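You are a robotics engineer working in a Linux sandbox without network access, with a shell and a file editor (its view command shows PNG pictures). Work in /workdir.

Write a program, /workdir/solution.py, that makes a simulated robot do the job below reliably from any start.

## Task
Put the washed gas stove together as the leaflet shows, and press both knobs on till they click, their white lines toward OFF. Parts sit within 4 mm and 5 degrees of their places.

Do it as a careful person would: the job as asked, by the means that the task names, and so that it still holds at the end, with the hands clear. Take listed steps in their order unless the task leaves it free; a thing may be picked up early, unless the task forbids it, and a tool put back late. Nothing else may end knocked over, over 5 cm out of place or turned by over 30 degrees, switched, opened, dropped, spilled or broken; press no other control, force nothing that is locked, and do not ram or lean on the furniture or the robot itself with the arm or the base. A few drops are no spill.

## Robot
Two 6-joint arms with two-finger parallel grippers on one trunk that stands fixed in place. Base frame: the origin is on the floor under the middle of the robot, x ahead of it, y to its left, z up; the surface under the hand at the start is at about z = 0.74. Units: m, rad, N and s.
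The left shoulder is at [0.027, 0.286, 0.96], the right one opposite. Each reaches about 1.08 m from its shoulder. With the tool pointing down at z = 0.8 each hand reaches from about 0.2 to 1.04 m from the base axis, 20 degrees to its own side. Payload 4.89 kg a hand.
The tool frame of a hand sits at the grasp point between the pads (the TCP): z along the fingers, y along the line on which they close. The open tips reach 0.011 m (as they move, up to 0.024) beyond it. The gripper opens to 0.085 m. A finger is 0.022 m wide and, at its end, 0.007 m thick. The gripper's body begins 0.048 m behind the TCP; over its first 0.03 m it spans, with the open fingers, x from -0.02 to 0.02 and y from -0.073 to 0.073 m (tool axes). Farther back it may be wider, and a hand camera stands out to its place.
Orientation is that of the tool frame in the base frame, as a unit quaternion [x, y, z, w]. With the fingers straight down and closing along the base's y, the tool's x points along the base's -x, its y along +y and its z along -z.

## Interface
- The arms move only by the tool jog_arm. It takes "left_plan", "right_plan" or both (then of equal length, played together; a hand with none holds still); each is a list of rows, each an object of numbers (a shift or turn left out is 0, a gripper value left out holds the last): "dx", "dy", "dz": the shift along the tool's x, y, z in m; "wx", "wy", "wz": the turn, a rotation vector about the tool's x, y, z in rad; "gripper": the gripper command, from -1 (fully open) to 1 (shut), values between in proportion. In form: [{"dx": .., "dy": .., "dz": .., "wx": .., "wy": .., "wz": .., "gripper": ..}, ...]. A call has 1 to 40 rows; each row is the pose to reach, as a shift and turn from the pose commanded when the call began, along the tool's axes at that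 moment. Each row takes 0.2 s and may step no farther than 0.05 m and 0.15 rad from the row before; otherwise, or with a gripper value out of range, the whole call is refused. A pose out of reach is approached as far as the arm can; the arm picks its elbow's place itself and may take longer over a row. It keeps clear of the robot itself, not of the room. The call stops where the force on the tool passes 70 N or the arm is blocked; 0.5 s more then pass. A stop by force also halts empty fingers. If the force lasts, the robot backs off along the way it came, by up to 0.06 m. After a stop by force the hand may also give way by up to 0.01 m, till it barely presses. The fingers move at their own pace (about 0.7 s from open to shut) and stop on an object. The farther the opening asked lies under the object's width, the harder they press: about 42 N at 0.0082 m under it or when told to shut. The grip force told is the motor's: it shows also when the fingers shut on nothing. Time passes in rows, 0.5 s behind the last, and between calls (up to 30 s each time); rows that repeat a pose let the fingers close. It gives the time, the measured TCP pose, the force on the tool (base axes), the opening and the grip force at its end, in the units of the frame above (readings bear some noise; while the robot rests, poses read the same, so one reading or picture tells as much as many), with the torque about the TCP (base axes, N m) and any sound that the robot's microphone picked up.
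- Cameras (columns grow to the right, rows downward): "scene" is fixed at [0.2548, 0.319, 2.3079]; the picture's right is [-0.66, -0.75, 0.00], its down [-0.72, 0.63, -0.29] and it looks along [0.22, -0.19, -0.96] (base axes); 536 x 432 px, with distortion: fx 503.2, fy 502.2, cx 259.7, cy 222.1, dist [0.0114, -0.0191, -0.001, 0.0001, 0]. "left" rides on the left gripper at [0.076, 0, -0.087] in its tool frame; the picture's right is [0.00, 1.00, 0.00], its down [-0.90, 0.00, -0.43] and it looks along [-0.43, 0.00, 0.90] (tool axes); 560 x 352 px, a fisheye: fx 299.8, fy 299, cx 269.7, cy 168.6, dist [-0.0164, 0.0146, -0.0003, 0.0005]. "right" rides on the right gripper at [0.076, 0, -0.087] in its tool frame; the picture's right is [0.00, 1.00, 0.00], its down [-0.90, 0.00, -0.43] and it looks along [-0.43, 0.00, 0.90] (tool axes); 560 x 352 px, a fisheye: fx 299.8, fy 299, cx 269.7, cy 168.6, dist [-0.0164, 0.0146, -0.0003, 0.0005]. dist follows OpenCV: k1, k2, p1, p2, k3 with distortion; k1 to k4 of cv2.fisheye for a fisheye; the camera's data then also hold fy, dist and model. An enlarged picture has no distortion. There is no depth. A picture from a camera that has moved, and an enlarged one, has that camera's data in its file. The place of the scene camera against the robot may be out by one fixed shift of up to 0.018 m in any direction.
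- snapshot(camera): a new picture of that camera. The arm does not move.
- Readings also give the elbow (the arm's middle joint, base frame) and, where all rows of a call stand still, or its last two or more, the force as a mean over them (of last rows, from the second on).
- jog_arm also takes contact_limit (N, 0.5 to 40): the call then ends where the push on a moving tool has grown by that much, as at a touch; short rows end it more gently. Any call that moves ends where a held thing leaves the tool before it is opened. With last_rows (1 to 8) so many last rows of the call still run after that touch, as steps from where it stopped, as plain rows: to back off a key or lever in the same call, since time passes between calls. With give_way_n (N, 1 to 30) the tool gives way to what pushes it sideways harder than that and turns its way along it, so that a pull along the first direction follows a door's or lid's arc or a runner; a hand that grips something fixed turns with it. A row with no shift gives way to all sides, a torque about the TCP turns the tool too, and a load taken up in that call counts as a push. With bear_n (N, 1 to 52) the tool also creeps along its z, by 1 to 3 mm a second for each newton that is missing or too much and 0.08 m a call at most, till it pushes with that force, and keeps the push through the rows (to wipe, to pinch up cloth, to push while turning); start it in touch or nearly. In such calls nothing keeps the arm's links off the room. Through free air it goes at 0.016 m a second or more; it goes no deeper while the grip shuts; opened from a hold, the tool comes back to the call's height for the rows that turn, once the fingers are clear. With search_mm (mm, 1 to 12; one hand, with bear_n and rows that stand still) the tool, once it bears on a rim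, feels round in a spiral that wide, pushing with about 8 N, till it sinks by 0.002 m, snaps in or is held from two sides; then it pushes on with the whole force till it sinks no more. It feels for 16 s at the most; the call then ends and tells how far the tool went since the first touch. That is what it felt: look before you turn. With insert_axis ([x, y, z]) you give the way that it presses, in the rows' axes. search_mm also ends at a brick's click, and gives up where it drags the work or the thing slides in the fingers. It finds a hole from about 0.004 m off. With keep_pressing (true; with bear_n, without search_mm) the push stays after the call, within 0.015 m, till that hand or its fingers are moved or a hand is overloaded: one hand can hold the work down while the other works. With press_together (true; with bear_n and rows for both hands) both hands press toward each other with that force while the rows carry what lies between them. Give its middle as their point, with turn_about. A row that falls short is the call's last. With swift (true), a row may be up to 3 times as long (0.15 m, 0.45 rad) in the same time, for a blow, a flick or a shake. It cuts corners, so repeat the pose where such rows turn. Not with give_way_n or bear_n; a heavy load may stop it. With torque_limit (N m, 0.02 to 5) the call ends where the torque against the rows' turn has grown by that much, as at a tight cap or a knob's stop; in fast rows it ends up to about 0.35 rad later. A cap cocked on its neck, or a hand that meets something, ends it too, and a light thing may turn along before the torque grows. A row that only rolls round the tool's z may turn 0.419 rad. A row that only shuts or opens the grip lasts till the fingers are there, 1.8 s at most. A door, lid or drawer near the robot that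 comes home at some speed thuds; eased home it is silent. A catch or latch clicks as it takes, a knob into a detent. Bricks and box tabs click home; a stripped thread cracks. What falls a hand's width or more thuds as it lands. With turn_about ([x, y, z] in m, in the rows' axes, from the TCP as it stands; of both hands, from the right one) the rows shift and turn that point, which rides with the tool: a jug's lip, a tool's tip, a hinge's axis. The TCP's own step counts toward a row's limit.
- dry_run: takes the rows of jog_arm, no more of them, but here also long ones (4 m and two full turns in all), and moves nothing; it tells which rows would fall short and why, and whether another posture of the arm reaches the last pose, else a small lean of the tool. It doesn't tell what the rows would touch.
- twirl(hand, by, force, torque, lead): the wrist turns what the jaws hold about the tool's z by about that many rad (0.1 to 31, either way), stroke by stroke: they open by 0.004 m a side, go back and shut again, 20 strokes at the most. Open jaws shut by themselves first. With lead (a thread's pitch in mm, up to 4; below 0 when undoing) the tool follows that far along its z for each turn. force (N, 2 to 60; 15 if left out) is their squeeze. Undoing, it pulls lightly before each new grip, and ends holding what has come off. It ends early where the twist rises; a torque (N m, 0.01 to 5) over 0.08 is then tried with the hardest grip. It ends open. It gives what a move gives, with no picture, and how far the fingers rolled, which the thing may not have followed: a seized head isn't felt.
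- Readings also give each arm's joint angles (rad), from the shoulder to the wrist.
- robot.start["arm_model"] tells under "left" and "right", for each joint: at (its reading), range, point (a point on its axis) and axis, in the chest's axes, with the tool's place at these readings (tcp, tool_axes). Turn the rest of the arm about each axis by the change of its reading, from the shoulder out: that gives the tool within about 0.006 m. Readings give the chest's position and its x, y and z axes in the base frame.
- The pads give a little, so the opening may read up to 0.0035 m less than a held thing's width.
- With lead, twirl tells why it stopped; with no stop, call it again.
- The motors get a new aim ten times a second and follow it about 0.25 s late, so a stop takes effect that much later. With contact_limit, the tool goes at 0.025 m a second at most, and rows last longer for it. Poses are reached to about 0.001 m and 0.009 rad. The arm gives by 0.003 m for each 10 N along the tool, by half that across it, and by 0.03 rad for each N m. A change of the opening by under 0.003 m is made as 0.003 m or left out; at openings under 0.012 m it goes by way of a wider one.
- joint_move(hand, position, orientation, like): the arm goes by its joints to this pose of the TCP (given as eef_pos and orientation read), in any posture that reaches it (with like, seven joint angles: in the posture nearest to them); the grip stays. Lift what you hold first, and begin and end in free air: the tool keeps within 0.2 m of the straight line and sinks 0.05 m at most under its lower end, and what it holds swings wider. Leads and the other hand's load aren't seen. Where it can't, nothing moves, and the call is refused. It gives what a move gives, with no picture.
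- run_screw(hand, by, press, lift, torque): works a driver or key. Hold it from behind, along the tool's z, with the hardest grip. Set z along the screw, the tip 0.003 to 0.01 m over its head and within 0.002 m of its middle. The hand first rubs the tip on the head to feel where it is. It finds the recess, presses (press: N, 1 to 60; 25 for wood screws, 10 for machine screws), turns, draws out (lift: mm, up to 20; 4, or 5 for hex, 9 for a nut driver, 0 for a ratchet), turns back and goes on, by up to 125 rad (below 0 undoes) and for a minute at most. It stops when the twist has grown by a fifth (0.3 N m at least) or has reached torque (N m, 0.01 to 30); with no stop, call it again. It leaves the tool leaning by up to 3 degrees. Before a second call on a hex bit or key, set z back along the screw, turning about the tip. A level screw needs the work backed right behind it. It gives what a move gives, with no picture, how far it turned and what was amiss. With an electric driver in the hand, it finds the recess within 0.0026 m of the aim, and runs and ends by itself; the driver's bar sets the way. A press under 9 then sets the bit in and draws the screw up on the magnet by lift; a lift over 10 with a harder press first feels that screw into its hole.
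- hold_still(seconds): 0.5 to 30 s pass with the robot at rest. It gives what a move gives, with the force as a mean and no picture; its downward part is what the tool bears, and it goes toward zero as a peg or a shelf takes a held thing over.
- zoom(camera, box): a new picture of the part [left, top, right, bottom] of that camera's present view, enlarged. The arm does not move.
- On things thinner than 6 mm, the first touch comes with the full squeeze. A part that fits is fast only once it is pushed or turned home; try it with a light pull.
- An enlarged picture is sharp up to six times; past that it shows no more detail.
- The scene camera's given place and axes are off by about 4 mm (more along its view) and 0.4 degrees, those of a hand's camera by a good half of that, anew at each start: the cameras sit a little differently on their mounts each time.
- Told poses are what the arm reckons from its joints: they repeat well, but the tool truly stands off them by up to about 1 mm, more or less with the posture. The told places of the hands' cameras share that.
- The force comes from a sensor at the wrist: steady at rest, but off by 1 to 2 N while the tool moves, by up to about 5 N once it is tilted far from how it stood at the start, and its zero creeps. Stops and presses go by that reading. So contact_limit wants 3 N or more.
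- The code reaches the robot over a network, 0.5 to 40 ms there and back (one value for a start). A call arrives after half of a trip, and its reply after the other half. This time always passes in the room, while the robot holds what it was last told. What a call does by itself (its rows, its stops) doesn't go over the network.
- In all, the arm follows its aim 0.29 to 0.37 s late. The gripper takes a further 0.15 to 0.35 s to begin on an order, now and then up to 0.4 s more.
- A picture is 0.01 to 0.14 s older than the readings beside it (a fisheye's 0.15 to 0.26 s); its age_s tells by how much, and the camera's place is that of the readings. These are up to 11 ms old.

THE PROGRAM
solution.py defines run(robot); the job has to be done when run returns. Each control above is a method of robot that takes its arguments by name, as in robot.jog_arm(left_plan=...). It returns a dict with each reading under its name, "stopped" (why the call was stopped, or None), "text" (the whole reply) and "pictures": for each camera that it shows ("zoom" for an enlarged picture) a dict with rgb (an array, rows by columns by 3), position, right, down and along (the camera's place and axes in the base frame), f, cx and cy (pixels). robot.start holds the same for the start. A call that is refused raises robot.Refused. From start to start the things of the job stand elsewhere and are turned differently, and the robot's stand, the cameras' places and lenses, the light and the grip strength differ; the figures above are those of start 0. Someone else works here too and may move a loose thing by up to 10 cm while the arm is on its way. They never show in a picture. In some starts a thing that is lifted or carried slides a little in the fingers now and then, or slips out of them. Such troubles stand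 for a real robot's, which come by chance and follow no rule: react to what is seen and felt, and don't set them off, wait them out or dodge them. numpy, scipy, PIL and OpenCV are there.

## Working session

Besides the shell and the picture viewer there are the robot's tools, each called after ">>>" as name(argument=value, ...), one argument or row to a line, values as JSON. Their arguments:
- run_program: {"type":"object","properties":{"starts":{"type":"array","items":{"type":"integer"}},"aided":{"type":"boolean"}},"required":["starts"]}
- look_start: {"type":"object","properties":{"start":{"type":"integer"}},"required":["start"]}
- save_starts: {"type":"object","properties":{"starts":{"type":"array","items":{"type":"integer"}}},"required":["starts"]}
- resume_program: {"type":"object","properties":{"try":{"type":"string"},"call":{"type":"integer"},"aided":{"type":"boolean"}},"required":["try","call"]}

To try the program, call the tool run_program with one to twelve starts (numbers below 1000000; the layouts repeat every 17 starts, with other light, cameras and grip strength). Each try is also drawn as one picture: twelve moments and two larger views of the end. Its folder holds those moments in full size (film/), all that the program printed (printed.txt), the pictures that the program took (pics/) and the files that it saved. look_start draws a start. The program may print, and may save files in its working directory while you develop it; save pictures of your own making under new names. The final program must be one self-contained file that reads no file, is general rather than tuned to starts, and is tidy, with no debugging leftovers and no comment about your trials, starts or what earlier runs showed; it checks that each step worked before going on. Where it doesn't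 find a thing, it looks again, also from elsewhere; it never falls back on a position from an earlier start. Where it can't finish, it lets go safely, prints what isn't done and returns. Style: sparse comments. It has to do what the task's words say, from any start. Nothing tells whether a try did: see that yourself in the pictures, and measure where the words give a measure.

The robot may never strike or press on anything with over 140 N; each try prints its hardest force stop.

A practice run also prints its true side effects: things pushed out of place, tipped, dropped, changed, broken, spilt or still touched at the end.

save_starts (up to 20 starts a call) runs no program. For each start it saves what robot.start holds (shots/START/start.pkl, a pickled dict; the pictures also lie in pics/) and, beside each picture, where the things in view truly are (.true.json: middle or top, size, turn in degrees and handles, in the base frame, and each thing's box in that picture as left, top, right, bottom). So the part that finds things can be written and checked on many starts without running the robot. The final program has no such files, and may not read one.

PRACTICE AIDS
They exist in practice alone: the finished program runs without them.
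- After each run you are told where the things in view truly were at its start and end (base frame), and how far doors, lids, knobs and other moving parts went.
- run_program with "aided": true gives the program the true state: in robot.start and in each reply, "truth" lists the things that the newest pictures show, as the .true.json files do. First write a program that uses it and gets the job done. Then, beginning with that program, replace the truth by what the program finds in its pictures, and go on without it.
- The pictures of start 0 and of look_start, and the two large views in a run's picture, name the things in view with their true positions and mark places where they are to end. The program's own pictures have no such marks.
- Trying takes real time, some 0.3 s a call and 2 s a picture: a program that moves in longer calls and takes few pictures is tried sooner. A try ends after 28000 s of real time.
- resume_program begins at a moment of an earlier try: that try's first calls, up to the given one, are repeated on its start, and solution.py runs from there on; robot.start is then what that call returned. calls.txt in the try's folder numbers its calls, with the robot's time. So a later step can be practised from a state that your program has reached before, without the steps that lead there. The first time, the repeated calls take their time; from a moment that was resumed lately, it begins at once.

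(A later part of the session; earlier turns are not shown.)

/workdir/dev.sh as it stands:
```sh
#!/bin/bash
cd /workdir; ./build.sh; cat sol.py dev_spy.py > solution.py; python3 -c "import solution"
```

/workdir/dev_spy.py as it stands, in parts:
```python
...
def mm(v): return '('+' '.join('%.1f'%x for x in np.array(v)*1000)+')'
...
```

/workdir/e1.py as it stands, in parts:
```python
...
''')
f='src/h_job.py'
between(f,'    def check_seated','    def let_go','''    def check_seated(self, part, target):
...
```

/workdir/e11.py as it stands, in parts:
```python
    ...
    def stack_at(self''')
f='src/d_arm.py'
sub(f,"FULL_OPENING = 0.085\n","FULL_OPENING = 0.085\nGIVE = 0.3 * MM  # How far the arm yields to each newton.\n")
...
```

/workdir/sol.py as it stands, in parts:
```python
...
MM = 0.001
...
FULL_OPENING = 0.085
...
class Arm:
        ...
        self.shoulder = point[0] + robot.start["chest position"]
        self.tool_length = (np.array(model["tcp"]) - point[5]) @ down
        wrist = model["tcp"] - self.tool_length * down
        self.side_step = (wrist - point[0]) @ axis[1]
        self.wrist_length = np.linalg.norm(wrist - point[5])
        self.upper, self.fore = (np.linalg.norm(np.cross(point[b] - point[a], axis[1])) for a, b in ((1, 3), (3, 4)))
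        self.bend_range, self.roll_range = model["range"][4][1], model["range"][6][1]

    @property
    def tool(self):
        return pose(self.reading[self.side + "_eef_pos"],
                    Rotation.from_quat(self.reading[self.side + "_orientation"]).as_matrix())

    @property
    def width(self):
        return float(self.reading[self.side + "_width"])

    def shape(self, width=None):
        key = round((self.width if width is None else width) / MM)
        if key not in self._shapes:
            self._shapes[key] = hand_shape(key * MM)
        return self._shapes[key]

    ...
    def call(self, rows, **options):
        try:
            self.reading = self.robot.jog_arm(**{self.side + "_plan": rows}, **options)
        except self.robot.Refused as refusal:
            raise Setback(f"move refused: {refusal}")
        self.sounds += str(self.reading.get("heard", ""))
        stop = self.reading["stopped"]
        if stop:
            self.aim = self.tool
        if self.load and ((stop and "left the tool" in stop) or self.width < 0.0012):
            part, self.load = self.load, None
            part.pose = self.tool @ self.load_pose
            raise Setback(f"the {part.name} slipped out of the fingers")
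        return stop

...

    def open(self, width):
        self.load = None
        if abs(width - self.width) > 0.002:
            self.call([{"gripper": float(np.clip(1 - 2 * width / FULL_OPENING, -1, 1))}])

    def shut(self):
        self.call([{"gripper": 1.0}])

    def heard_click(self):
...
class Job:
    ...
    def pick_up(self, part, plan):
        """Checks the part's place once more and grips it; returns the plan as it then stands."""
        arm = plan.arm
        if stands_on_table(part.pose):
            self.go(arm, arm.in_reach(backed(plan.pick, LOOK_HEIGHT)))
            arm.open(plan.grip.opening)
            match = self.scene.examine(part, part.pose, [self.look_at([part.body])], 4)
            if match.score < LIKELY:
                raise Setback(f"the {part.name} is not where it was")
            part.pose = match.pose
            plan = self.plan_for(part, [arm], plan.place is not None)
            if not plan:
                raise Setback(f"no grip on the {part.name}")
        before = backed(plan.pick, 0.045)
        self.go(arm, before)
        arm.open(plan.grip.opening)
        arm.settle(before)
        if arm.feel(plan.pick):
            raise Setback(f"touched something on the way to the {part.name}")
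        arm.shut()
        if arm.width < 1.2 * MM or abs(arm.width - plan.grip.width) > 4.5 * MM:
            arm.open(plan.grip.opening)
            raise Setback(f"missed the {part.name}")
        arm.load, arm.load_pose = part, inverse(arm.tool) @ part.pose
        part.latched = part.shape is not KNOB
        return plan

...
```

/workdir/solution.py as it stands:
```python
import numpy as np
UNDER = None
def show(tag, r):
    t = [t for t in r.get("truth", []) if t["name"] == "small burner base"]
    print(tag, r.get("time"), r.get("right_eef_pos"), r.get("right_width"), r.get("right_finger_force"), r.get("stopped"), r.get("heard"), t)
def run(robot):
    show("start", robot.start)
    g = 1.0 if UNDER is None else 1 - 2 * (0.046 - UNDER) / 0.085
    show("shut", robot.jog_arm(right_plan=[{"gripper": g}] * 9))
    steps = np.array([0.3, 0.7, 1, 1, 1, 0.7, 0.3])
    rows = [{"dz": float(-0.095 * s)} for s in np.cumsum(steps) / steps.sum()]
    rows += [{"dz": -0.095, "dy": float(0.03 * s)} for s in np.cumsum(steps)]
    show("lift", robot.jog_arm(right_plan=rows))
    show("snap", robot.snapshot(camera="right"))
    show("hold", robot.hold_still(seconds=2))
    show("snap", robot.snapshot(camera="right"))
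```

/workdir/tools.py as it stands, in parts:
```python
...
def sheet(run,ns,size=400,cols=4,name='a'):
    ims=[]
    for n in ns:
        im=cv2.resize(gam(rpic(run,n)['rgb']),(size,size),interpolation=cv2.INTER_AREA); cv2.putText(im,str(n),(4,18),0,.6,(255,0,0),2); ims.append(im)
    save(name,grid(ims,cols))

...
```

```bash
cd /workdir && cp sol.py solution.py; cat dev_spy.py; grep -l "slipped" runs/*/log.txt | wc -l; grep -A3 "slipped" runs/03[0-9]*/log.txt | cut -c1-220 | head -80
```

```text
import pickle as _pk, time as _time, sys as _sys
class Spy:
    def __init__(s, robot): s.r=robot; s.start=robot.start; s.Refused=robot.Refused; s.truth={}; s.n=0; s.np=0; s.t=0; s.note(robot.start)
    def note(s, rep):
        kn=[t for t in rep.get('truth',[]) or [] if 'knob' in t['name']]
        for t in rep.get('truth',[]) or []:
            if 'knob' not in t['name']: s.truth[t['name']]=t
        if kn: s.knobs=kn
        s.t=rep.get('time',s.t)
        return rep
    def __getattr__(s,k):
        def f(**a):
            s.n+=1; s.np+=k=='zoom'
            s.last=s.note(getattr(s.r,k)(**a))
            if s.last.get('stopped') and 'as much as was asked' not in s.last['stopped']: log('STOP',s.last['stopped'][:120],[np.round(s.last[h+'_eef_pos'],3) for h in ('left','right') if h+'_plan' in a])
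            for key in s.last:
                if 'sound' in key or 'hear' in key: log('SOUND',key,s.last[key])
            return s.last
        return f
SPY=None
def log(*a):
    with open('log.txt','a') as f: print('[%d p%d %.0fs]'%(SPY.n,SPY.np,SPY.t),*a,file=f)
def tru(part):
    c=getattr(SPY,'knobs',[]) if part.shape is KNOB else [SPY.truth[part.name]] if part.name in SPY.truth else []
    return ' '.join('TRUE %s tilt %s'%(t['centre'],t['tilt']) for t in c)
def mm(v): return '('+' '.join('%.1f'%x for x in np.array(v)*1000)+')'
def dg(v): return '('+' '.join('%.1f'%x for x in np.array(v)/DEG)+')'
def err(part,frame):
    mid=apply(frame,part.shape.middle)
    c=getattr(SPY,'knobs',[]) if part.shape is KNOB else [SPY.truth[part.name]] if part.name in SPY.truth else []
    if not c: return ''
    t=min(c,key=lambda t:np.linalg.norm(mid-t['centre']))
    return 'err'+mm(mid-t['centre'])+' tilt %.1f/%s'%(tilt_of(frame)/DEG,t['tilt'])+('' if part.round else ' dyaw %.1f'%(wrap(yaw_of(frame)-t['yaw']*DEG,2*np.pi/len(part.spins))/DEG))
FITS=[]
_fit=fit
def fit(bodies,start,pictures,*a,**k):
    m=_fit(bodies,start,pictures,*a,**k); FITS.append((m,start)); del FITS[:-5]; return m
JOB=None
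def dump():
    j=JOB
    if j is None: return
    sc=j.scene
    _pk.dump(dict(poses=[p.pose for p in sc.parts],seats=[0 if p.fitted else None for p in sc.parts],scene={k:getattr(sc,k) for k in ('stove','leaflet','wall','spots','tiles')},active=j.active.side,
      arms=[dict(aim=a.aim,reading={k:v for k,v in a.reading.items() if k.startswith(a.side)},load=a.load and sc.parts.index(a.load),load_pose=a.load_pose,lens_error=a.lens_error) for a in j.arms]),open('state_%d.pkl'%SPY.n,'wb'))
_init=Job.__init__
def _i(j,r):
    global JOB
    _init(j,r); JOB=j
Job.__init__=_i
def hook(cls,name):
    def deco(after):
        orig=getattr(cls,name)
        def f(self,*a,**k):
            try: r=orig(self,*a,**k)
            except Setback as e:
                if not getattr(e,'told',0): e.told=1; dump(); log('!!',name,type(e).__name__,e,'lastfit %.2f'%FITS[-1][0].score if FITS else '')
                raise
            after(self,r,*a); return r
        setattr(cls,name,f)
    return deco
@hook(Job,'begin')
def _(j,r):
    sc=j.scene; log('begin',[mm(a.lens_error) for a in j.arms],'stove',mm(sc.stove[:2,3]),dg([yaw_of(sc.stove)]),'leaf',sc.leaflet is not None and mm(sc.leaflet[:2,3]),'wall %.3f'%sc.wall,'missing',[p.name for p in sc.parts if p.pose is None],'cpu %.0f'%_time.process_time())
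@hook(Job,'pick_up')
def _(j,p,part,*a):
    log('PICK',part.name,p.arm.side,'cost %.1f/%.1f'%(p.cost,p.grip.cost),'roll',dg([p.arm.posture(p.pick)[1],p.arm.posture(p.pick if p.place is None else p.place)[1]]),'w %.1f'%(p.arm.width*1000),'fit %.2f'%FITS[-1][0].score,err(part,part.pose),'off',mm(p.arm.tool[:3,3]-p.pick[:3,3]))
@hook(Job,'sight_seat')
def _(j,t,plan):
    arm=plan.arm; seat=arm.load.seat
    log('  seat %.2f n%d'%(FITS[-1][0].score,FITS[-1][0].count),mm((t-j.scene.stove@seat)[:3,3]),'view',mm(arm.aim[:3,3]-plan.place[:3,3]))
@hook(Job,'measure_load')
def _(j,r):
    arm=j.active; m,s=FITS[-1]; T=arm.tool; sh=arm.load.shape
    log('  load %.2f n%d'%(m.score,m.count),'shift',mm((apply(m.pose,sh.middle)-apply(s,sh.middle))@T[:3,:3]),'turn',dg(rotvec(m.pose[:3,:3]@s[:3,:3].T)@T[:3,:3]),err(arm.load,m.pose))
@hook(Arm,'feel')
def _(arm,r,goal,*a):
    if r or arm.load: log('  feel',r,mm(arm.tool[:3,3]-goal[:3,3]),np.round(arm.reading[arm.side+'_wrist_force'],1))
@hook(Job,'insert')
def _(j,r,plan,target): log('  inserted',mm((plan.arm.tool@plan.arm.load_pose-target)[:3,3]))
RIV=None
@hook(Job,'close_pictures')
def _(j,r,*a):
    global RIV; flush(); RIV=[]
@hook(Scene,'triangulate')
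def _(sc,m,part,*a):
    if RIV is not None: RIV.append((m.score,part,m.pose))
def flush():
    global RIV
    if RIV:
        RIV.sort(key=lambda e:-e[0]); seen=[]
        for s,p,f in RIV:
            if not any(q is p and abs(tilt_of(f)-tilt_of(g))<0.15 for _,q,g in seen): seen.append((s,p,f))
        log('  close',mm(apply(RIV[0][2],RIV[0][1].shape.middle)),' '.join('%s %.2f t%.0f;'%(p.name[:1]+p.name.split()[-1],s,tilt_of(f)/DEG) for s,p,f in seen[:3]))
    RIV=None
@hook(Job,'adopt')
def _(j,r,*a): flush()
@hook(Job,'lay_down')
def _(j,r,*a): log('  laid',mm(j.active.tool[:3,3]),'lean %.0f'%(180-tilt_of(j.active.tool)/DEG))
@hook(Job,'press')
def _(j,r): log('  press',r,np.round(j.active.reading[j.active.side+'_wrist_force']))
@hook(Job,'review')
def _(j,r): flush()
@hook(Job,'go')
def _(*a): pass
@hook(Job,'look_twice')
def _(*a): pass
@hook(Job,'install')
def _(j,r,part): pass
@hook(Job,'recover')
def _(j,r,part): pass
@hook(Job,'plan_for')
def _(j,r,part,*a): pass
@hook(Scene,'candidates')
def _(sc,r,finders,*a):
    if len(finders)>1: log('  cands',len(r),['%s %.2f %s t%.0f'%(p.name[:1]+p.name.split()[-1],m.score,mm(apply(m.pose,p.shape.middle)),tilt_of(m.pose)/DEG) for p,m in r[:2]],'cpu %.0f'%_time.process_time())
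@hook(Job,'check_seated')
def _(j,r,part,target):
    flush(); m,s=FITS[-1]; log('  check %.2f n%d'%(m.score,m.count),mm((m.pose-target)[:3,3]),dg(rotvec(m.pose[:3,:3]@target[:3,:3].T)),err(part,m.pose))
@hook(Job,'search')
def _(j,r,part,*a): log('FOUND',part.name,mm(part.middle),'tilt %.0f'%(tilt_of(part.pose)/DEG),err(part,part.pose))
_run=run
def run(robot):
    global SPY
    SPY=Spy(robot); _run(SPY); log('END cpu %.0f'%_time.process_time())
@hook(Job,'make_room')
def _(j,r,part): log('FINAL made room for',part.name)
@hook(Scene,'confirm')
def _(sc,m,part,frame,pics):
    if len(pics)>1: o=inverse(frame)@m.pose; log('  confirm',part.name,'%.2f'%m.score,mm(o[:3,3]),dg([tilt_of(o),yaw_of(o)]))
16
runs/034_start220/log.txt:[174 p46 336s] !! go Setback the large burner cap slipped out of the fingers lastfit 0.94
runs/034_start220/log.txt-[180 p48 344s]   cands 9 ['lcap 0.98 (752.8 256.5 748.0) t0', 'lcap 0.97 (752.9 256.5 748.0) t0'] cpu 69
runs/034_start220/log.txt-[184 p50 375s]   close (752.5 256.0 748.0) lcap 0.95 t0; lcap 0.53 t179;
runs/034_start220/log.txt-[184 p50 375s] FOUND large burner cap (752.5 256.0 748.0) tilt 0 err(0.5 0.0 0.0) tilt 0.0/0
--
runs/034_start233/log.txt:[216 p53 404s] !! go Setback the small burner cap slipped out of the fingers lastfit 0.94
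runs/034_start233/log.txt-[222 p55 413s]   cands 8 ['scap 0.94 (628.1 -606.9 748.0) t0', 'scap 0.75 (630.3 -606.4 748.3) t177'] cpu 84
runs/034_start233/log.txt-[226 p57 429s]   close (630.4 -606.1 748.8) scap 0.65 t180; scap 0.60 t1; scap 0.46 t17;
runs/034_start233/log.txt-[226 p57 429s] FOUND small burner cap (630.4 -606.1 748.8) tilt 180 err(-0.6 -0.1 0.8) tilt 179.7/180
--
runs/038_start1028/log.txt:[264 p65 513s] !! go Setback the large burner's knob slipped out of the fingers lastfit 0.78
runs/038_start1028/log.txt-[270 p67 524s]   cands 4 ['lknob 0.81 (813.2 426.0 754.0) t0', 'lknob 0.78 (813.4 426.7 754.0) t0'] cpu 118
runs/038_start1028/log.txt-[274 p69 558s]   close (812.8 426.9 754.0) lknob 0.72 t0;
runs/038_start1028/log.txt-[274 p69 558s] FOUND large burner's knob (812.8 426.9 754.0) tilt 0 err(-0.2 0.9 0.0) tilt 0.0/0 dyaw 0.3
--
runs/038_start1035/log.txt:[136 p41 281s] !! go Setback the large flame ring slipped out of the fingers lastfit 0.92
runs/038_start1035/log.txt-[142 p43 290s]   cands 4 ['lring 0.78 (713.4 522.1 749.0) t0', 'lring 0.77 (713.5 522.3 749.0) t0'] cpu 98
runs/038_start1035/log.txt-[146 p45 324s]   close (714.0 521.7 749.0) lring 0.75 t0; lring 0.28 t179;
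runs/038_start1035/log.txt-[146 p45 324s] FOUND large flame ring (714.0 521.7 749.0) tilt 0 err(-0.0 0.7 0.0) tilt 0.0/0
--
runs/038_start1035/log.txt:[238 p62 483s] !! go Setback the large pan support slipped out of the fingers lastfit 0.81
runs/038_start1035/log.txt-[245 p64 496s]   cands 3 ['lsupport 0.81 (958.8 327.5 771.3) t0', 'lsupport 0.79 (958.6 327.7 771.3) t0'] cpu 134
runs/038_start1035/log.txt-[249 p66 530s]   close (959.4 327.1 771.3) lsupport 0.77 t0;
runs/038_start1035/log.txt-[249 p66 530s] FOUND large pan support (959.4 327.1 771.3) tilt 0 err(0.4 0.1 0.3) tilt 0.0/0 dyaw 0.4
```

```bash
cd /workdir && python3 -c "
import tools
tools.sheet('044_start340000', range(20,108), size=130, cols=13, name='a')
tools.sheet('044_start357001', range(20,123), size=130, cols=13, name='b')
"
```

```text
(no output)
```

View /workdir/v/a.png

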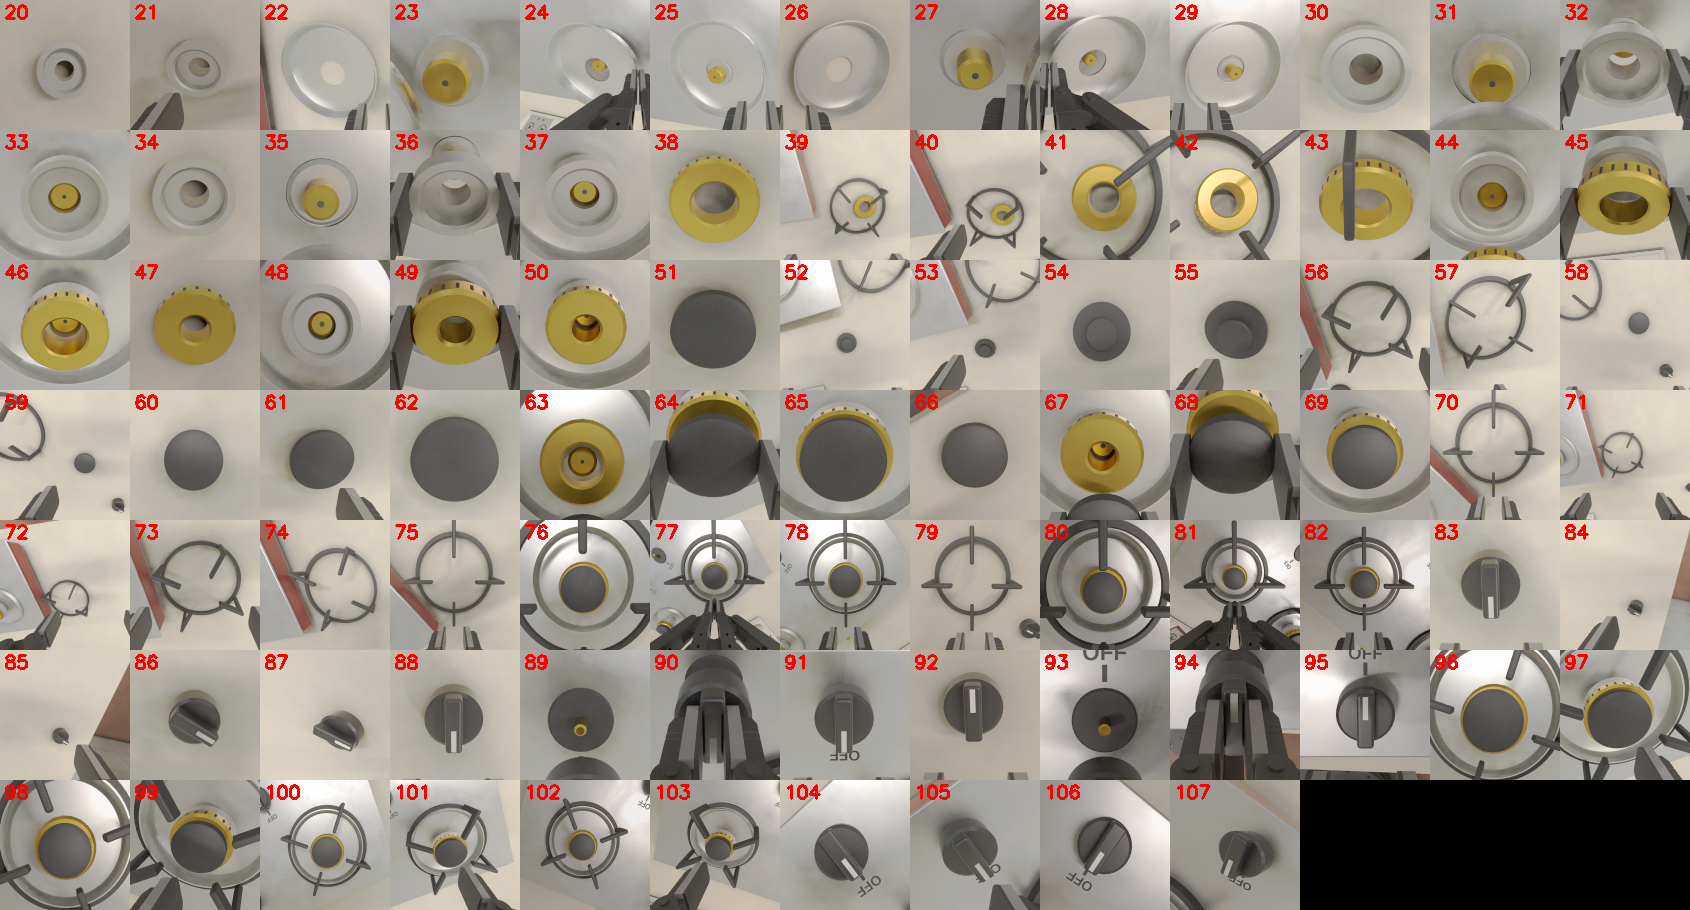

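View /workdir/v/b.png

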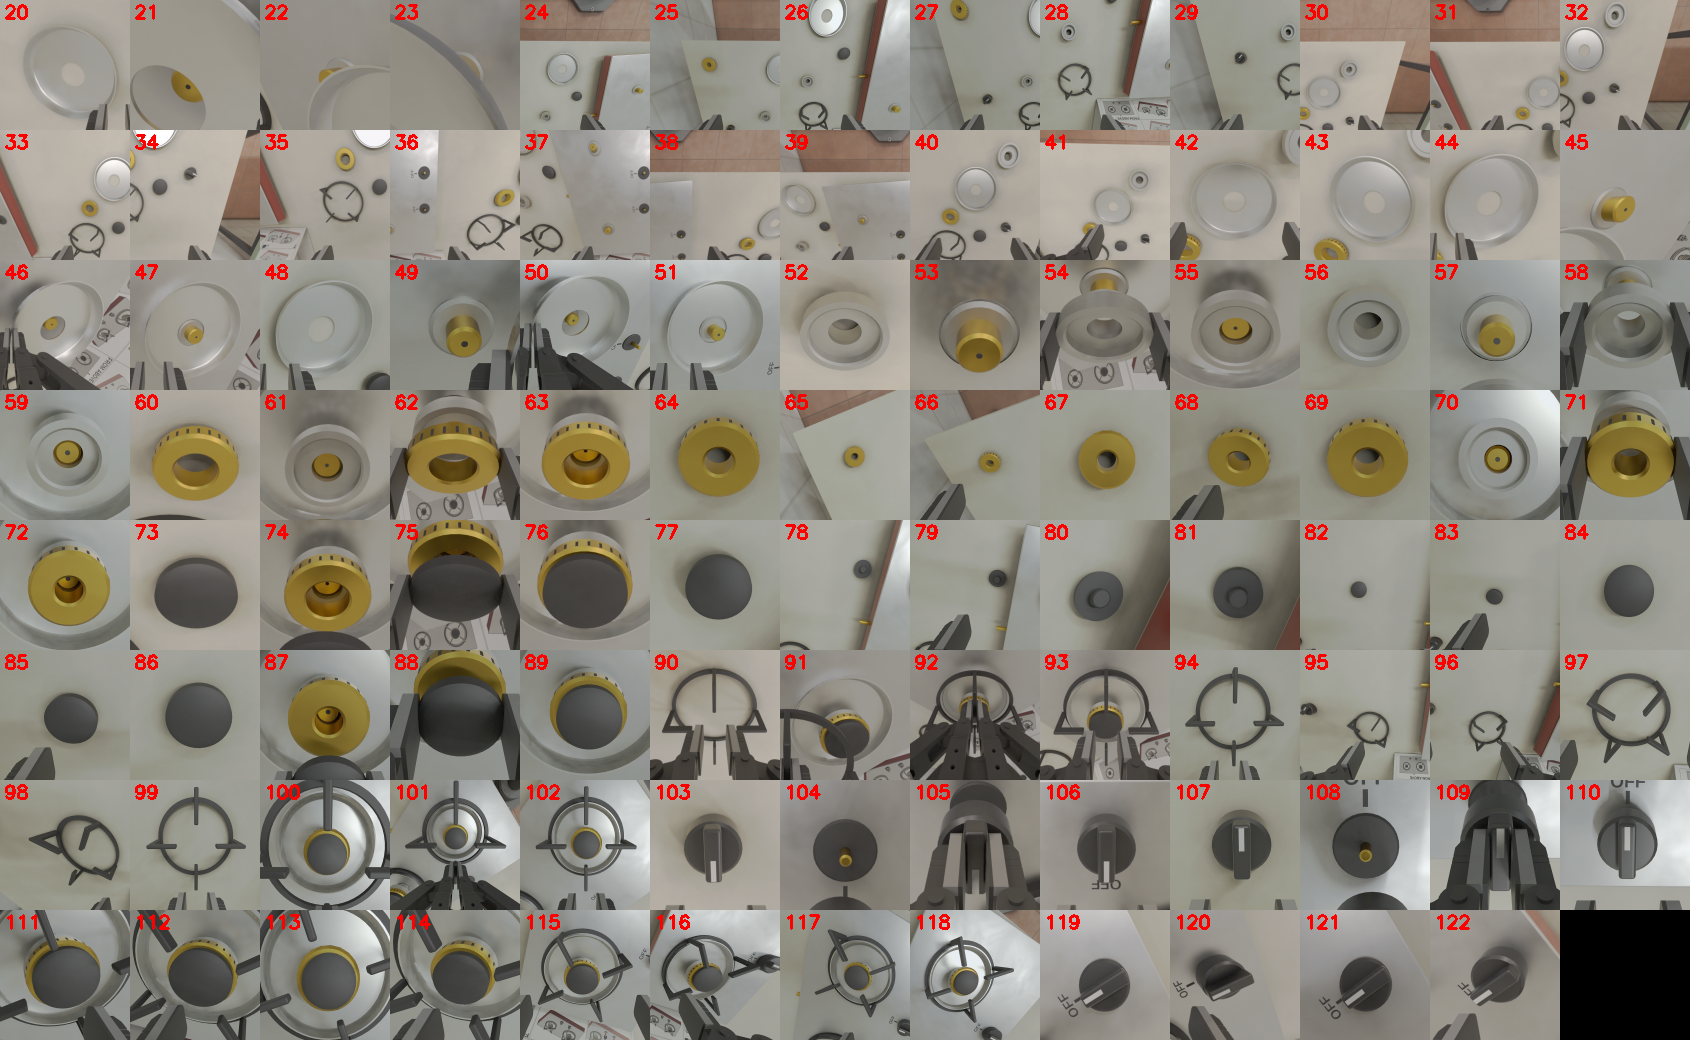

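```bash
cd /workdir && mkdir -p bak/src3 && cp src/*.py bak/src3/ && python3 - <<'EOF'
import re
p='src/d_arm.py'; s=open(p).read()
s=s.replace('''    def shape(self, width=None):
        key''','''    @property
    def holding(self):
        return self.width > 1.2 * MM and self.reading[self.side + "_finger_force"] > 5

    def shape(self, width=None):
        key''')
s=s.replace('''((stop and "left the tool" in stop) or self.width < 0.0012):''','''((stop and "left the tool" in stop) or not self.holding):''')
s=s.replace('''    def open(self, width):
        self.load = None
        if abs(width - self.width) > 0.002:
            self.call([{"gripper": float(np.clip(1 - 2 * width / FULL_OPENING, -1, 1))}])

    def shut(self):
        self.call([{"gripper": 1.0}])
''','''    def set_fingers(self, width):
        self.call([{"gripper": float(np.clip(1 - 2 * width / FULL_OPENING, -1, 1))}])

    def open(self, width):
        self.load = None
        if abs(width - self.width) > 0.002:
            self.set_fingers(width)

    def close_on(self, width, gently):
        """A gentle grip stops just under the width, so that the fingers do not fling a part that slips."""
        if gently:
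            self.set_fingers(width - 2 * MM)
        if not (gently and self.holding):
            self.set_fingers(0)
''')
open(p,'w').write(s)
p='src/h_job.py'; s=open(p).read()
s=s.replace('''        arm.shut()
        if arm.width < 1.2 * MM or abs''','''        arm.close_on(plan.grip.width, gently=part.round and plan.grip.central)
        if not arm.holding or abs''')
open(p,'w').write(s)
p='dev_spy.py'; s=open(p).read()
s=s.replace("""'w %.1f'%(p.arm.width*1000),""","""'w %.1f'%(p.arm.width*1000),'F',p.arm.reading[p.arm.side+'_finger_force'],'at',mm(p.pick[:3,3]),""")
open(p,'w').write(s)
EOF
grep -n "shut" src/*.py dev_spy.py; ./dev.sh; diff bak/final_candidate_3.py sol.py
```

```text
687a688,691
>     @property
>     def holding(self):
>         return self.width > 1.2 * MM and self.reading[self.side + "_finger_force"] > 5
> 
750c754
<         if self.load and ((stop and "left the tool" in stop) or self.width < 0.0012):
---
>         if self.load and ((stop and "left the tool" in stop) or not self.holding):
821a826,828
>     def set_fingers(self, width):
>         self.call([{"gripper": float(np.clip(1 - 2 * width / FULL_OPENING, -1, 1))}])
> 
825c832
<             self.call([{"gripper": float(np.clip(1 - 2 * width / FULL_OPENING, -1, 1))}])
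---
>             self.set_fingers(width)
827,828c834,839
<     def shut(self):
<         self.call([{"gripper": 1.0}])
---
>     def close_on(self, width, gently):
>         """A gentle grip stops just under the width, so that the fingers do not fling a part that slips."""
>         if gently:
>             self.set_fingers(width - 2 * MM)
>         if not (gently and self.holding):
>             self.set_fingers(0)
1651,1652c1662,1663
<         arm.shut()
<         if arm.width < 1.2 * MM or abs(arm.width - plan.grip.width) > 4.5 * MM:
---
>         arm.close_on(plan.grip.width, gently=part.round and plan.grip.central)
>         if not arm.holding or abs(arm.width - plan.grip.width) > 4.5 * MM:
```

>>> run_program(
  starts=[340000,357001,374002,1026,1027,1028,1035],
  aided=true,
)

```text
start 340000: the program ran to its end; ended at 620 s after 333 calls; force stops 0; side effects: none; picture: runs/050_start340000/film.png
truly, at the start (base frame, m): gas stove middle [0.667, 0.026, 0.783], turned -87.0 degrees; large drip pan middle [0.592, 0.352, 0.748], turned -90.0 degrees; large burner base middle [0.541, 0.496, 0.753], turned -100.0 degrees; large flame ring middle [0.761, 0.599, 0.749], turned -50.0 degrees; large burner cap middle [0.989, 0.478, 0.748], turned 75.0 degrees; large pan support middle [0.788, 0.369, 0.771], turned -101.0 degrees; small drip pan middle [0.605, -0.349, 0.748], turned -163.0 degrees; small burner base middle [0.631, -0.543, 0.753], turned 177.0 degrees; small flame ring middle [0.769, -0.471, 0.749], turned 113.0 degrees; small burner cap middle [0.502, -0.481, 0.748], turned -47.0 degrees; small pan support middle [0.8, -0.358, 0.771], turned -92.0 degrees; stove knob middle [0.887, 0.617, 0.754], turned -29.0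 degrees; stove knob middle [0.943, -0.348, 0.754], turned 105.0 degrees
truly, at the end (base frame, m): gas stove middle [0.667, 0.026, 0.783], turned -87.0 degrees; large drip pan middle [0.68, 0.146, 0.816], turned -98.0 degrees; large burner base middle [0.68, 0.144, 0.825], turned -143.0 degrees; large flame ring middle [0.68, 0.145, 0.84], turned -91.0 degrees; large burner cap middle [0.68, 0.145, 0.85], turned 48.0 degrees; large pan support middle [0.682, 0.145, 0.84], turned -177.0 degrees; small drip pan middle [0.691, -0.091, 0.816], turned -144.0 degrees; small burner base middle [0.691, -0.091, 0.825], turned -147.0 degrees; small flame ring middle [0.69, -0.09, 0.84], turned 161.0 degrees; small burner cap middle [0.691, -0.09, 0.85], turned 2.0 degrees; small pan support middle [0.692, -0.09, 0.84], turned 3.0 degrees; stove knob middle [0.555, 0.073, 0.825], turned -87.0 degrees; stove knob middle [0.56, -0.031, 0.825], turned -87.0 degrees
The stove is put together.

start 357001: the program ran to its end; ended at 769 s after 379 calls; force stops 0; side effects: none; picture: runs/050_start357001/film.png
truly, at the start (base frame, m): gas stove middle [0.734, -0.067, 0.783], turned -176.0 degrees; large drip pan middle [0.588, 0.332, 0.748], turned -110.0 degrees; large burner base middle [0.561, 0.523, 0.753], turned 177.0 degrees; large flame ring middle [0.755, 0.342, 0.749], turned 149.0 degrees; large burner cap middle [0.838, 0.453, 0.748], turned 149.0 degrees; large pan support middle [0.895, 0.319, 0.771], turned -89.0 degrees; small drip pan middle [0.563, -0.34, 0.748], turned 82.0 degrees; small burner base middle [0.766, -0.395, 0.753], turned 117.0 degrees; small flame ring middle [0.548, -0.602, 0.749], turned 66.0 degrees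; small burner cap middle [0.67, -0.272, 0.748], turned -10.0 degrees; small pan support middle [0.926, -0.365, 0.771], turned 103.0 degrees; stove knob middle [0.796, 0.553, 0.754], turned -22.0 degrees; stove knob middle [0.844, -0.559, 0.754], turned 45.0 degrees
truly, at the end (base frame, m): gas stove middle [0.734, -0.067, 0.783], turned -176.0 degrees; large drip pan middle [0.852, -0.078, 0.816], turned -120.0 degrees; large burner base middle [0.853, -0.078, 0.825], turned 121.0 degrees; large flame ring middle [0.853, -0.078, 0.84], turned 123.0 degrees; large burner cap middle [0.854, -0.077, 0.85], turned -45.0 degrees; large pan support middle [0.852, -0.077, 0.84], turned -176.0 degrees; small drip pan middle [0.617, -0.094, 0.816], turned 101.0 degrees; small burner base middle [0.617, -0.094, 0.825], turned 154.0 degrees; small flame ring middle [0.617, -0.094, 0.84], turned 115.0 degrees; small burner cap middle [0.618, -0.094, 0.85], turned -37.0 degrees; small pan support middle [0.617, -0.094, 0.84], turned -176.0 degrees; stove knob middle [0.778, 0.045, 0.825], turned -177.0 degrees; stove knob middle [0.675, 0.038, 0.825], turned -176.0 degrees
The stove is put together.

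start 374002: the program ran to its end; ended at 725 s after 359 calls; force stops 0; side effects: none; picture: runs/050_start374002/film.png
truly, at the start (base frame, m): gas stove middle [0.578, 0.122, 0.783], turned -92.0 degrees; large drip pan middle [0.535, 0.469, 0.748], turned -88.0 degrees; large burner base middle [0.435, 0.64, 0.753], turned -93.0 degrees; large flame ring middle [0.751, 0.636, 0.749], turned -149.0 degrees; large burner cap middle [0.556, 0.714, 0.748], turned -117.0 degrees; large pan support middle [0.708, 0.458, 0.771], turned -86.0 degrees; small drip pan middle [0.634, -0.266, 0.748], turned -66.0 degrees; small burner base middle [0.43, -0.494, 0.753], turned 26.0 degrees; small flame ring middle [0.749, -0.303, 0.749], turned -100.0 degrees; small burner cap middle [0.844, -0.351, 0.748], turned -99.0 degrees; small pan support middle [0.851, -0.177, 0.771], turned -75.0 degrees; stove knob middle [0.529, 0.637, 0.754], turned 57.0 degrees; stove knob middle [0.692, -0.459, 0.754], turned 120.0 degrees; leaflet middle [0.954, 0.185, 0.873], turned -96.0 degrees
truly, at the end (base frame, m): gas stove middle [0.578, 0.122, 0.783], turned -92.0 degrees; large drip pan middle [0.601, 0.239, 0.816], turned -106.0 degrees; large burner base middle [0.599, 0.24, 0.825], turned -139.0 degrees; large flame ring middle [0.599, 0.24, 0.84], turned 174.0 degrees; large burner cap middle [0.598, 0.24, 0.85], turned -171.0 degrees; large pan support middle [0.602, 0.239, 0.84], turned 178.0 degrees; small drip pan middle [0.593, 0.004, 0.816], turned -37.0 degrees; small burner base middle [0.592, 0.004, 0.825], turned 84.0 degrees; small flame ring middle [0.591, 0.004, 0.84], turned -72.0 degrees; small burner cap middle [0.592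, 0.004, 0.85], turned -72.0 degrees; small pan support middle [0.593, 0.004, 0.84], turned -2.0 degrees; stove knob middle [0.47, 0.177, 0.825], turned -92.0 degrees; stove knob middle [0.467, 0.074, 0.825], turned -92.0 degrees
The stove is put together.

start 1026: the program ran to its end; ended at 765 s after 393 calls; force stops 0; side effects: none; picture: runs/050_start1026/film.png
truly, at the start (base frame, m): gas stove middle [0.695, -0.091, 0.783], turned -88.0 degrees; large drip pan middle [0.664, 0.251, 0.748], turned -91.0 degrees; large burner base middle [0.567, 0.435, 0.753], turned 107.0 degrees; large flame ring middle [0.834, 0.526, 0.749], turned 128.0 degrees; large burner cap middle [0.877, 0.431, 0.748], turned -114.0 degrees; large pan support middle [0.872, 0.256, 0.771], turned -82.0 degrees; small drip pan middle [0.665, -0.441, 0.748], turned 60.0 degrees; small burner base middle [0.584, -0.57, 0.753], turned 141.0 degrees; small flame ring middle [0.678, -0.62, 0.749], turned 32.0 degrees; small burner cap middle [0.861, -0.697, 0.748], turned -179.0 degrees; small pan support middle [0.823, -0.467, 0.771], turned -179.0 degrees; stove knob middle [0.669, 0.389, 0.754], turned 146.0 degrees; stove knob middle [0.911, -0.279, 0.754], turned -26.0 degrees
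truly, at the end (base frame, m): gas stove middle [0.695, -0.091, 0.783], turned -88.0 degrees; large drip pan middle [0.709, 0.027, 0.816], turned -117.0 degrees; large burner base middle [0.709, 0.028, 0.825], turned 64.0 degrees; large flame ring middle [0.709, 0.028, 0.84], turned 79.0 degrees; large burner cap middle [0.709, 0.028, 0.85], turned -156.0 degrees; large pan support middle [0.709, 0.028, 0.84], turned -88.0 degrees; small drip pan middle [0.717, -0.208, 0.816], turned 93.0 degrees; small burner base middle [0.717, -0.208, 0.825], turned 168.0 degrees; small flame ring middle [0.718, -0.208, 0.84], turned 65.0 degrees; small burner cap middle [0.719, -0.207, 0.85], turned -144.0 degrees; small pan support middle [0.718, -0.207, 0.84], turned -88.0 degrees; stove knob middle [0.583, -0.042, 0.825], turned -88.0 degrees; stove knob middle [0.587, -0.146, 0.825], turned -87.0 degrees
The stove is put together.

start 1027: the program ran to its end; ended at 699 s after 374 calls; force stops 0; side effects: none; picture: runs/050_start1027/film.png
truly, at the start (base frame, m): gas stove middle [0.729, 0.09, 0.783], turned 1.0 degrees; large drip pan middle [0.548, 0.354, 0.748], turned 28.0 degrees; large burner base middle [0.65, 0.553, 0.753], turned -44.0 degrees; large flame ring middle [0.859, 0.601, 0.749], turned 20.0 degrees; large burner cap middle [0.742, 0.541, 0.748], turned 73.0 degrees; large pan support middle [0.904, 0.357, 0.771], turned 81.0 degrees; small drip pan middle [0.588, -0.447, 0.748], turned -80.0 degrees; small burner base middle [0.635, -0.597, 0.753], turned 116.0 degrees; small flame ring middle [0.661, -0.28, 0.749], turned -46.0 degrees; small burner cap middle [0.752, -0.406, 0.748], turned -29.0 degrees; small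 pan support middle [0.887, -0.283, 0.771], turned -71.0 degrees; stove knob middle [0.71, 0.317, 0.754], turned 30.0 degrees; stove knob middle [0.961, -0.459, 0.754], turned -60.0 degrees
truly, at the end (base frame, m): gas stove middle [0.73, 0.09, 0.783], turned 1.0 degrees; large drip pan middle [0.611, 0.107, 0.816], turned -2.0 degrees; large burner base middle [0.612, 0.107, 0.825], turned -89.0 degrees; large flame ring middle [0.612, 0.107, 0.84], turned -9.0 degrees; large burner cap middle [0.612, 0.107, 0.85], turned 43.0 degrees; large pan support middle [0.612, 0.108, 0.84], turned 1.0 degrees; small drip pan middle [0.847, 0.11, 0.816], turned -66.0 degrees; small burner base middle [0.847, 0.11, 0.825], turned 176.0 degrees; small flame ring middle [0.847, 0.11, 0.84], turned -15.0 degrees; small burner cap middle [0.847, 0.109, 0.85], turned 5.0 degrees; small pan support middle [0.848, 0.109, 0.84], turned 1.0 degrees; stove knob middle [0.679, -0.02, 0.825], turned 1.0 degrees; stove knob middle [0.783, -0.019, 0.825], turned 1.0 degrees
The stove is put together.

start 1028: the program ran to its end; ended at 608 s after 325 calls; force stops 0; side effects: none; picture: runs/050_start1028/film.png
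truly, at the start (base frame, m): gas stove middle [0.645, 0.01, 0.783], turned -88.0 degrees; large drip pan middle [0.533, 0.338, 0.748], turned 172.0 degrees; large burner base middle [0.524, 0.512, 0.753], turned 175.0 degrees; large flame ring middle [0.609, 0.495, 0.749], turned -107.0 degrees; large burner cap middle [0.634, 0.617, 0.748], turned 158.0 degrees; large pan support middle [0.843, 0.369, 0.771], turned -102.0 degrees; small drip pan middle [0.575, -0.359, 0.748], turned -84.0 degrees; small burner base middle [0.512, -0.466, 0.753], turned 171.0 degrees; small flame ring middle [0.933, -0.378, 0.749], turned 26.0 degrees; small burner cap middle [0.588, -0.488, 0.748], turned -155.0 degrees; small pan support middle [0.735, -0.353, 0.771], turned 71.0 degrees; stove knob middle [0.912, 0.57, 0.754], turned 1.0 degrees; stove knob middle [0.801, -0.494, 0.754], turned -57.0 degrees
truly, at the end (base frame, m): gas stove middle [0.645, 0.01, 0.783], turned -88.0 degrees; large drip pan middle [0.66, 0.128, 0.816], turned 159.0 degrees; large burner base middle [0.661, 0.128, 0.825], turned 132.0 degrees; large flame ring middle [0.661, 0.128, 0.84], turned -136.0 degrees; large burner cap middle [0.662, 0.128, 0.85], turned 113.0 degrees; large pan support middle [0.66, 0.128, 0.84], turned -178.0 degrees; small drip pan middle [0.667, -0.108, 0.816], turned -67.0 degrees; small burner base middle [0.666, -0.108, 0.825], turned -143.0 degrees; small flame ring middle [0.666, -0.108, 0.84], turned 12.0 degrees; small burner cap middle [0.666, -0.108, 0.85], turned -124.0 degrees; small pan support middle [0.666, -0.108, 0.84], turned 91.0 degrees; stove knob middle [0.534, 0.059, 0.825], turned -88.0 degrees; stove knob middle [0.537, -0.045, 0.825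], turned -89.0 degrees
The stove is put together.

start 1035: the program ran to its end; ended at 668 s after 348 calls; force stops 0; side effects: none; picture: runs/050_start1035/film.png
truly, at the start (base frame, m): gas stove middle [0.679, 0.04, 0.783], turned -92.0 degrees; large drip pan middle [0.662, 0.416, 0.748], turned 177.0 degrees; large burner base middle [0.593, 0.624, 0.753], turned 120.0 degrees; large flame ring middle [0.713, 0.574, 0.749], turned 80.0 degrees; large burner cap middle [0.854, 0.593, 0.748], turned -174.0 degrees; large pan support middle [0.972, 0.342, 0.771], turned 4.0 degrees; small drip pan middle [0.595, -0.565, 0.748], turned -111.0 degrees; small burner base middle [0.629, -0.445, 0.753], turned 15.0 degrees; small flame ring middle [0.808, -0.303, 0.749], turned -15.0 degrees; small burner cap middle [0.733, -0.438, 0.748], turned -97.0 degrees; small pan support middle [0.926, -0.344, 0.771], turned 179.0 degrees; stove knob middle [0.843, 0.332, 0.754], turned -139.0 degrees; stove knob middle [0.604, -0.299, 0.754], turned -143.0 degrees
truly, at the end (base frame, m): gas stove middle [0.679, 0.04, 0.783], turned -92.0 degrees; large drip pan middle [0.703, 0.158, 0.816], turned 145.0 degrees; large burner base middle [0.703, 0.158, 0.825], turned 73.0 degrees; large flame ring middle [0.703, 0.158, 0.84], turned 33.0 degrees; large burner cap middle [0.703, 0.157, 0.85], turned 152.0 degrees; large pan support middle [0.703, 0.159, 0.84], turned 178.0 degrees; small drip pan middle [0.694, -0.079, 0.816], turned -69.0 degrees; small burner base middle [0.694, -0.079, 0.825], turned 43.0 degrees; small flame ring middle [0.694, -0.079, 0.84], turned -2.0 degrees; small burner cap middle [0.694, -0.079, 0.85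], turned -68.0 degrees; small pan support middle [0.695, -0.078, 0.84], turned -92.0 degrees; stove knob middle [0.572, 0.096, 0.825], turned -92.0 degrees; stove knob middle [0.568, -0.008, 0.825], turned -92.0 degrees
The stove is put together.
```

```bash
cd /workdir && cat > t26.py <<'EOF'
import sys,re
for run in sys.argv[1:]:
    pick=None
    for l in open(run+'/log.txt'):
        if 'PICK' in l: pick=l
        if '!!' in l: print(run[5:],'|',(pick or '').strip()[:150]); print('     ',l.strip()[:170])
        if 'STOP' in l or 'FOUND' in l or 'laid' in l: print('     ',l.strip()[:190])
EOF
python3 t26.py runs/050_*; grep -h PICK runs/050_*/log.txt | grep -E "base|ring|cap" | sed -E 's/.*PICK (\w+ \w+ \w+).* (w [0-9.]+ F [0-9.]+).*/\1 \2/' | sort | awk '{k=$1" "$3; a[k]=a[k]" "$5"/"$7} END{for(k in a) print k,a[k]}'
```

```text
050_start1026 | [116 p34 217s] PICK small burner base right cost 0.4/0.0 roll (-4.7 4.3) w 44.3 F 43.4 at (584.4 -569.9 772.6) fit 0.93 err(0.4 -0.9 0.0) tilt 0.0/0 o
      [138 p38 254s] !! pick_up Setback missed the large flame ring lastfit 0.89
      [148 p42 283s] FOUND large flame ring (924.3 517.1 749.0) tilt 0 err(-0.7 0.1 0.0) tilt 0.0/0
      [216 p55 402s] STOP stopped in row 2 (right hand): the held thing left the tool; the commanded pose is now the measured one [array([ 0.862, -0.697,  0.786])]
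050_start1026 | [215 p55 402s] PICK small burner cap right cost 0.6/0.0 roll (1.8 4.3) w 37.5 F 44.3 at (861.8 -697.5 768.5) fit 0.95 err(0.8 -0.5 0.0) tilt 0.0/1 off
      [216 p55 402s] !! go Setback the small burner cap slipped out of the fingers lastfit 0.95
      [226 p59 431s] FOUND small burner cap (861.3 -696.3 748.0) tilt 0 err(0.3 0.7 0.0) tilt 0.0/0
      [331 p76 618s] STOP stopped in row 5 (right hand): the held thing left the tool; the commanded pose is now the measured one [array([ 0.911, -0.279,  0.854])]
050_start1026 | [330 p76 616s] PICK small burner's knob right cost 0.9/0.0 roll (-63.0 11.8) w 9.9 F 46.9 at (910.9 -278.6 782.9) fit 0.82 err(-0.1 0.4 -1.0) tilt 0.0
      [331 p76 618s] !! go Setback the small burner's knob slipped out of the fingers lastfit 0.82
      [341 p80 664s] FOUND small burner's knob (910.8 -277.8 754.0) tilt 0 err(-0.2 0.2 0.0) tilt 0.0/0 dyaw 0.1
      [65 p24 129s] STOP stopped in row 6 (right hand): the held thing left the tool; the commanded pose is now the measured one [array([ 0.559, -0.497,  0.846])]
050_start1027 | [64 p24 127s] PICK small drip pan right cost 0.9/0.0 roll (0.3 35.4) w 4.1 F 47.1 at (559.2 -497.1 768.4) fit 0.72 err(2.0 1.7 0.0) tilt 0.0/0 off (-0
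      [65 p24 129s] !! go Setback the small drip pan slipped out of the fingers lastfit 0.72
      [75 p28 153s] FOUND small drip pan (587.5 -447.4 748.0) tilt 0 err(-0.5 -0.4 0.0) tilt 0.0/0
      [215 p53 394s] STOP stopped in row 2 (right hand): the held thing left the tool; the commanded pose is now the measured one [array([ 0.748, -0.405,  0.786])]
050_start1027 | [214 p53 393s] PICK small burner cap right cost 2.4/1.6 roll (5.3 -5.1) w 37.7 F 48.5 at (747.6 -404.9 768.4) fit 0.89 err(0.7 -0.2 0.0) tilt 0.0/0 of
      [215 p53 394s] !! go Setback the small burner cap slipped out of the fingers lastfit 0.89
      [225 p57 423s] FOUND small burner cap (752.4 -405.7 748.0) tilt 0 err(0.4 0.3 0.0) tilt 0.0/0
      [308 p72 581s] STOP stopped in row 8 (left hand): it sank and bears again, or is held from two sides; the commanded pose is now the measured [array([ 0.678, -0.021,  0.854])]
      [284 p66 526s] STOP stopped in row 8 (right hand): it sank and bears again, or is held from two sides; the commanded pose is now the measure [array([ 0.536, -0.046,  0.854])]
      [263 p62 476s] STOP stopped in row 8 (left hand): it sank and bears again, or is held from two sides; the commanded pose is now the measured [array([0.571, 0.097, 0.854])]
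050_start1035 | [253 p60 456s] PICK large burner's knob left cost 0.8/0.0 roll (52.4 -17.5) w 9.9 F 45.7 at (843.6 331.8 782.9) fit 0.83 err(-0.4 -0.2 -1.0) tilt 0.0/
      [283 p64 509s] !! pick_up Setback missed the small burner's knob lastfit 0.78
      [293 p68 556s] FOUND small burner's knob (668.2 -321.1 754.0) tilt 0 err(0.2 -0.1 0.0) tilt 0.0/0 dyaw 1.7
050_start357001 | [44 p20 96s] PICK large drip pan left cost 0.7/0.0 roll (3.4 -21.3) w 2.4 F 42.0 at (570.0 399.1 768.4) fit 0.66 err(-1.0 -2.1 0.0) tilt 0.0/0 off (-0
      [67 p25 136s] !! pick_up Setback missed the small drip pan lastfit 0.80
      [77 p29 175s] FOUND small drip pan (552.3 -279.1 748.0) tilt 0 err(-0.7 -1.1 0.0) tilt 0.0/0
      [183 p50 368s] STOP stopped in row 23 (left hand): the held thing left the tool; the commanded pose is now the measured one [array([0.842, 0.027, 0.909])]
050_start357001 | [182 p50 363s] PICK large burner cap left cost 2.4/1.6 roll (29.0 2.4) w 51.6 F 16.9 at (834.0 454.2 766.3) fit 0.92 err(0.5 -1.0 0.0) tilt 0.0/0 off 
      [183 p50 368s] !! go Setback the large burner cap slipped out of the fingers lastfit 0.92
      [193 p54 412s] FOUND large burner cap (831.5 171.9 747.1) tilt 180 err(-0.5 -0.1 -0.9) tilt 179.7/180
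      [204 p54 444s]   laid (692.4 517.0 783.0) lean 71
      [213 p58 474s] FOUND large burner cap (692.7 475.9 748.0) tilt 0 err(-0.3 -0.1 0.0) tilt 0.0/0
050_start374002 | [105 p32 204s] PICK small burner base right cost 1.2/0.0 roll (-2.0 -1.1) w 46.0 F 18.5 at (431.1 -494.3 772.6) fit 0.90 err(1.1 -0.3 0.0) tilt 0.0/0 
      [123 p36 240s] !! pick_up Setback missed the large flame ring lastfit 0.92
      [133 p40 285s] FOUND large flame ring (806.4 662.3 749.0) tilt 0 err(0.4 0.3 0.0) tilt 0.0/0
      [182 p49 377s] STOP stopped in row 28 (left hand): the held thing left the tool; the commanded pose is now the measured one [array([0.649, 0.236, 0.895])]
050_start374002 | [181 p49 370s] PICK large burner cap left cost 0.5/0.0 roll (-0.9 -3.2) w 51.6 F 18.3 at (556.2 713.8 766.3) fit 0.94 err(0.2 -0.2 0.0) tilt 0.0/0 off
      [182 p49 377s] !! go Setback the large burner cap slipped out of the fingers lastfit 0.94
      [192 p53 421s] FOUND large burner cap (652.7 234.2 832.6) tilt 19 err(-0.3 0.2 1.6) tilt 19.4/19
      [219 p57 467s] STOP stopped in row 1 (right hand): the held thing left the tool; the commanded pose is now the measured one [array([ 0.844, -0.351,  0.769])]
      [324 p75 667s] STOP stopped in row 8 (right hand): it sank and bears again, or is held from two sides; the commanded pose is now the measure [array([0.467, 0.074, 0.855])]
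large cap  50.8/43.8 51.2/37.3 51.3/41.6 51.3/46.2 51.5/16.7 51.5/18.1 51.6/16.9 51.6/17.3 51.6/18.3 52.1/17.3
small base  44.3/43.4 44.4/35.4 44.8/44.4 45.1/34.2 45.5/18.8 46.0/17.0 46.0/18.5
small cap  37.2/42.5 37.3/43.2 37.5/33.6 37.5/44.3 37.6/15.9 37.6/36.2 37.6/38.3 37.7/48.5 38.0/17.1
large base  58.0/51.2 58.4/38.1 58.8/36.1 59.6/17.5 59.9/18.6 60.0/17.6 60.1/18.4
small ring  44.4/47.0 44.5/42.5 45.2/37.7 45.6/18.0 45.6/18.1 45.9/17.2 45.9/17.6
large ring  58.8/35.5 58.9/43.0 59.3/42.5 59.7/19.0 59.9/17.8 59.9/17.9 60.0/19.2
```

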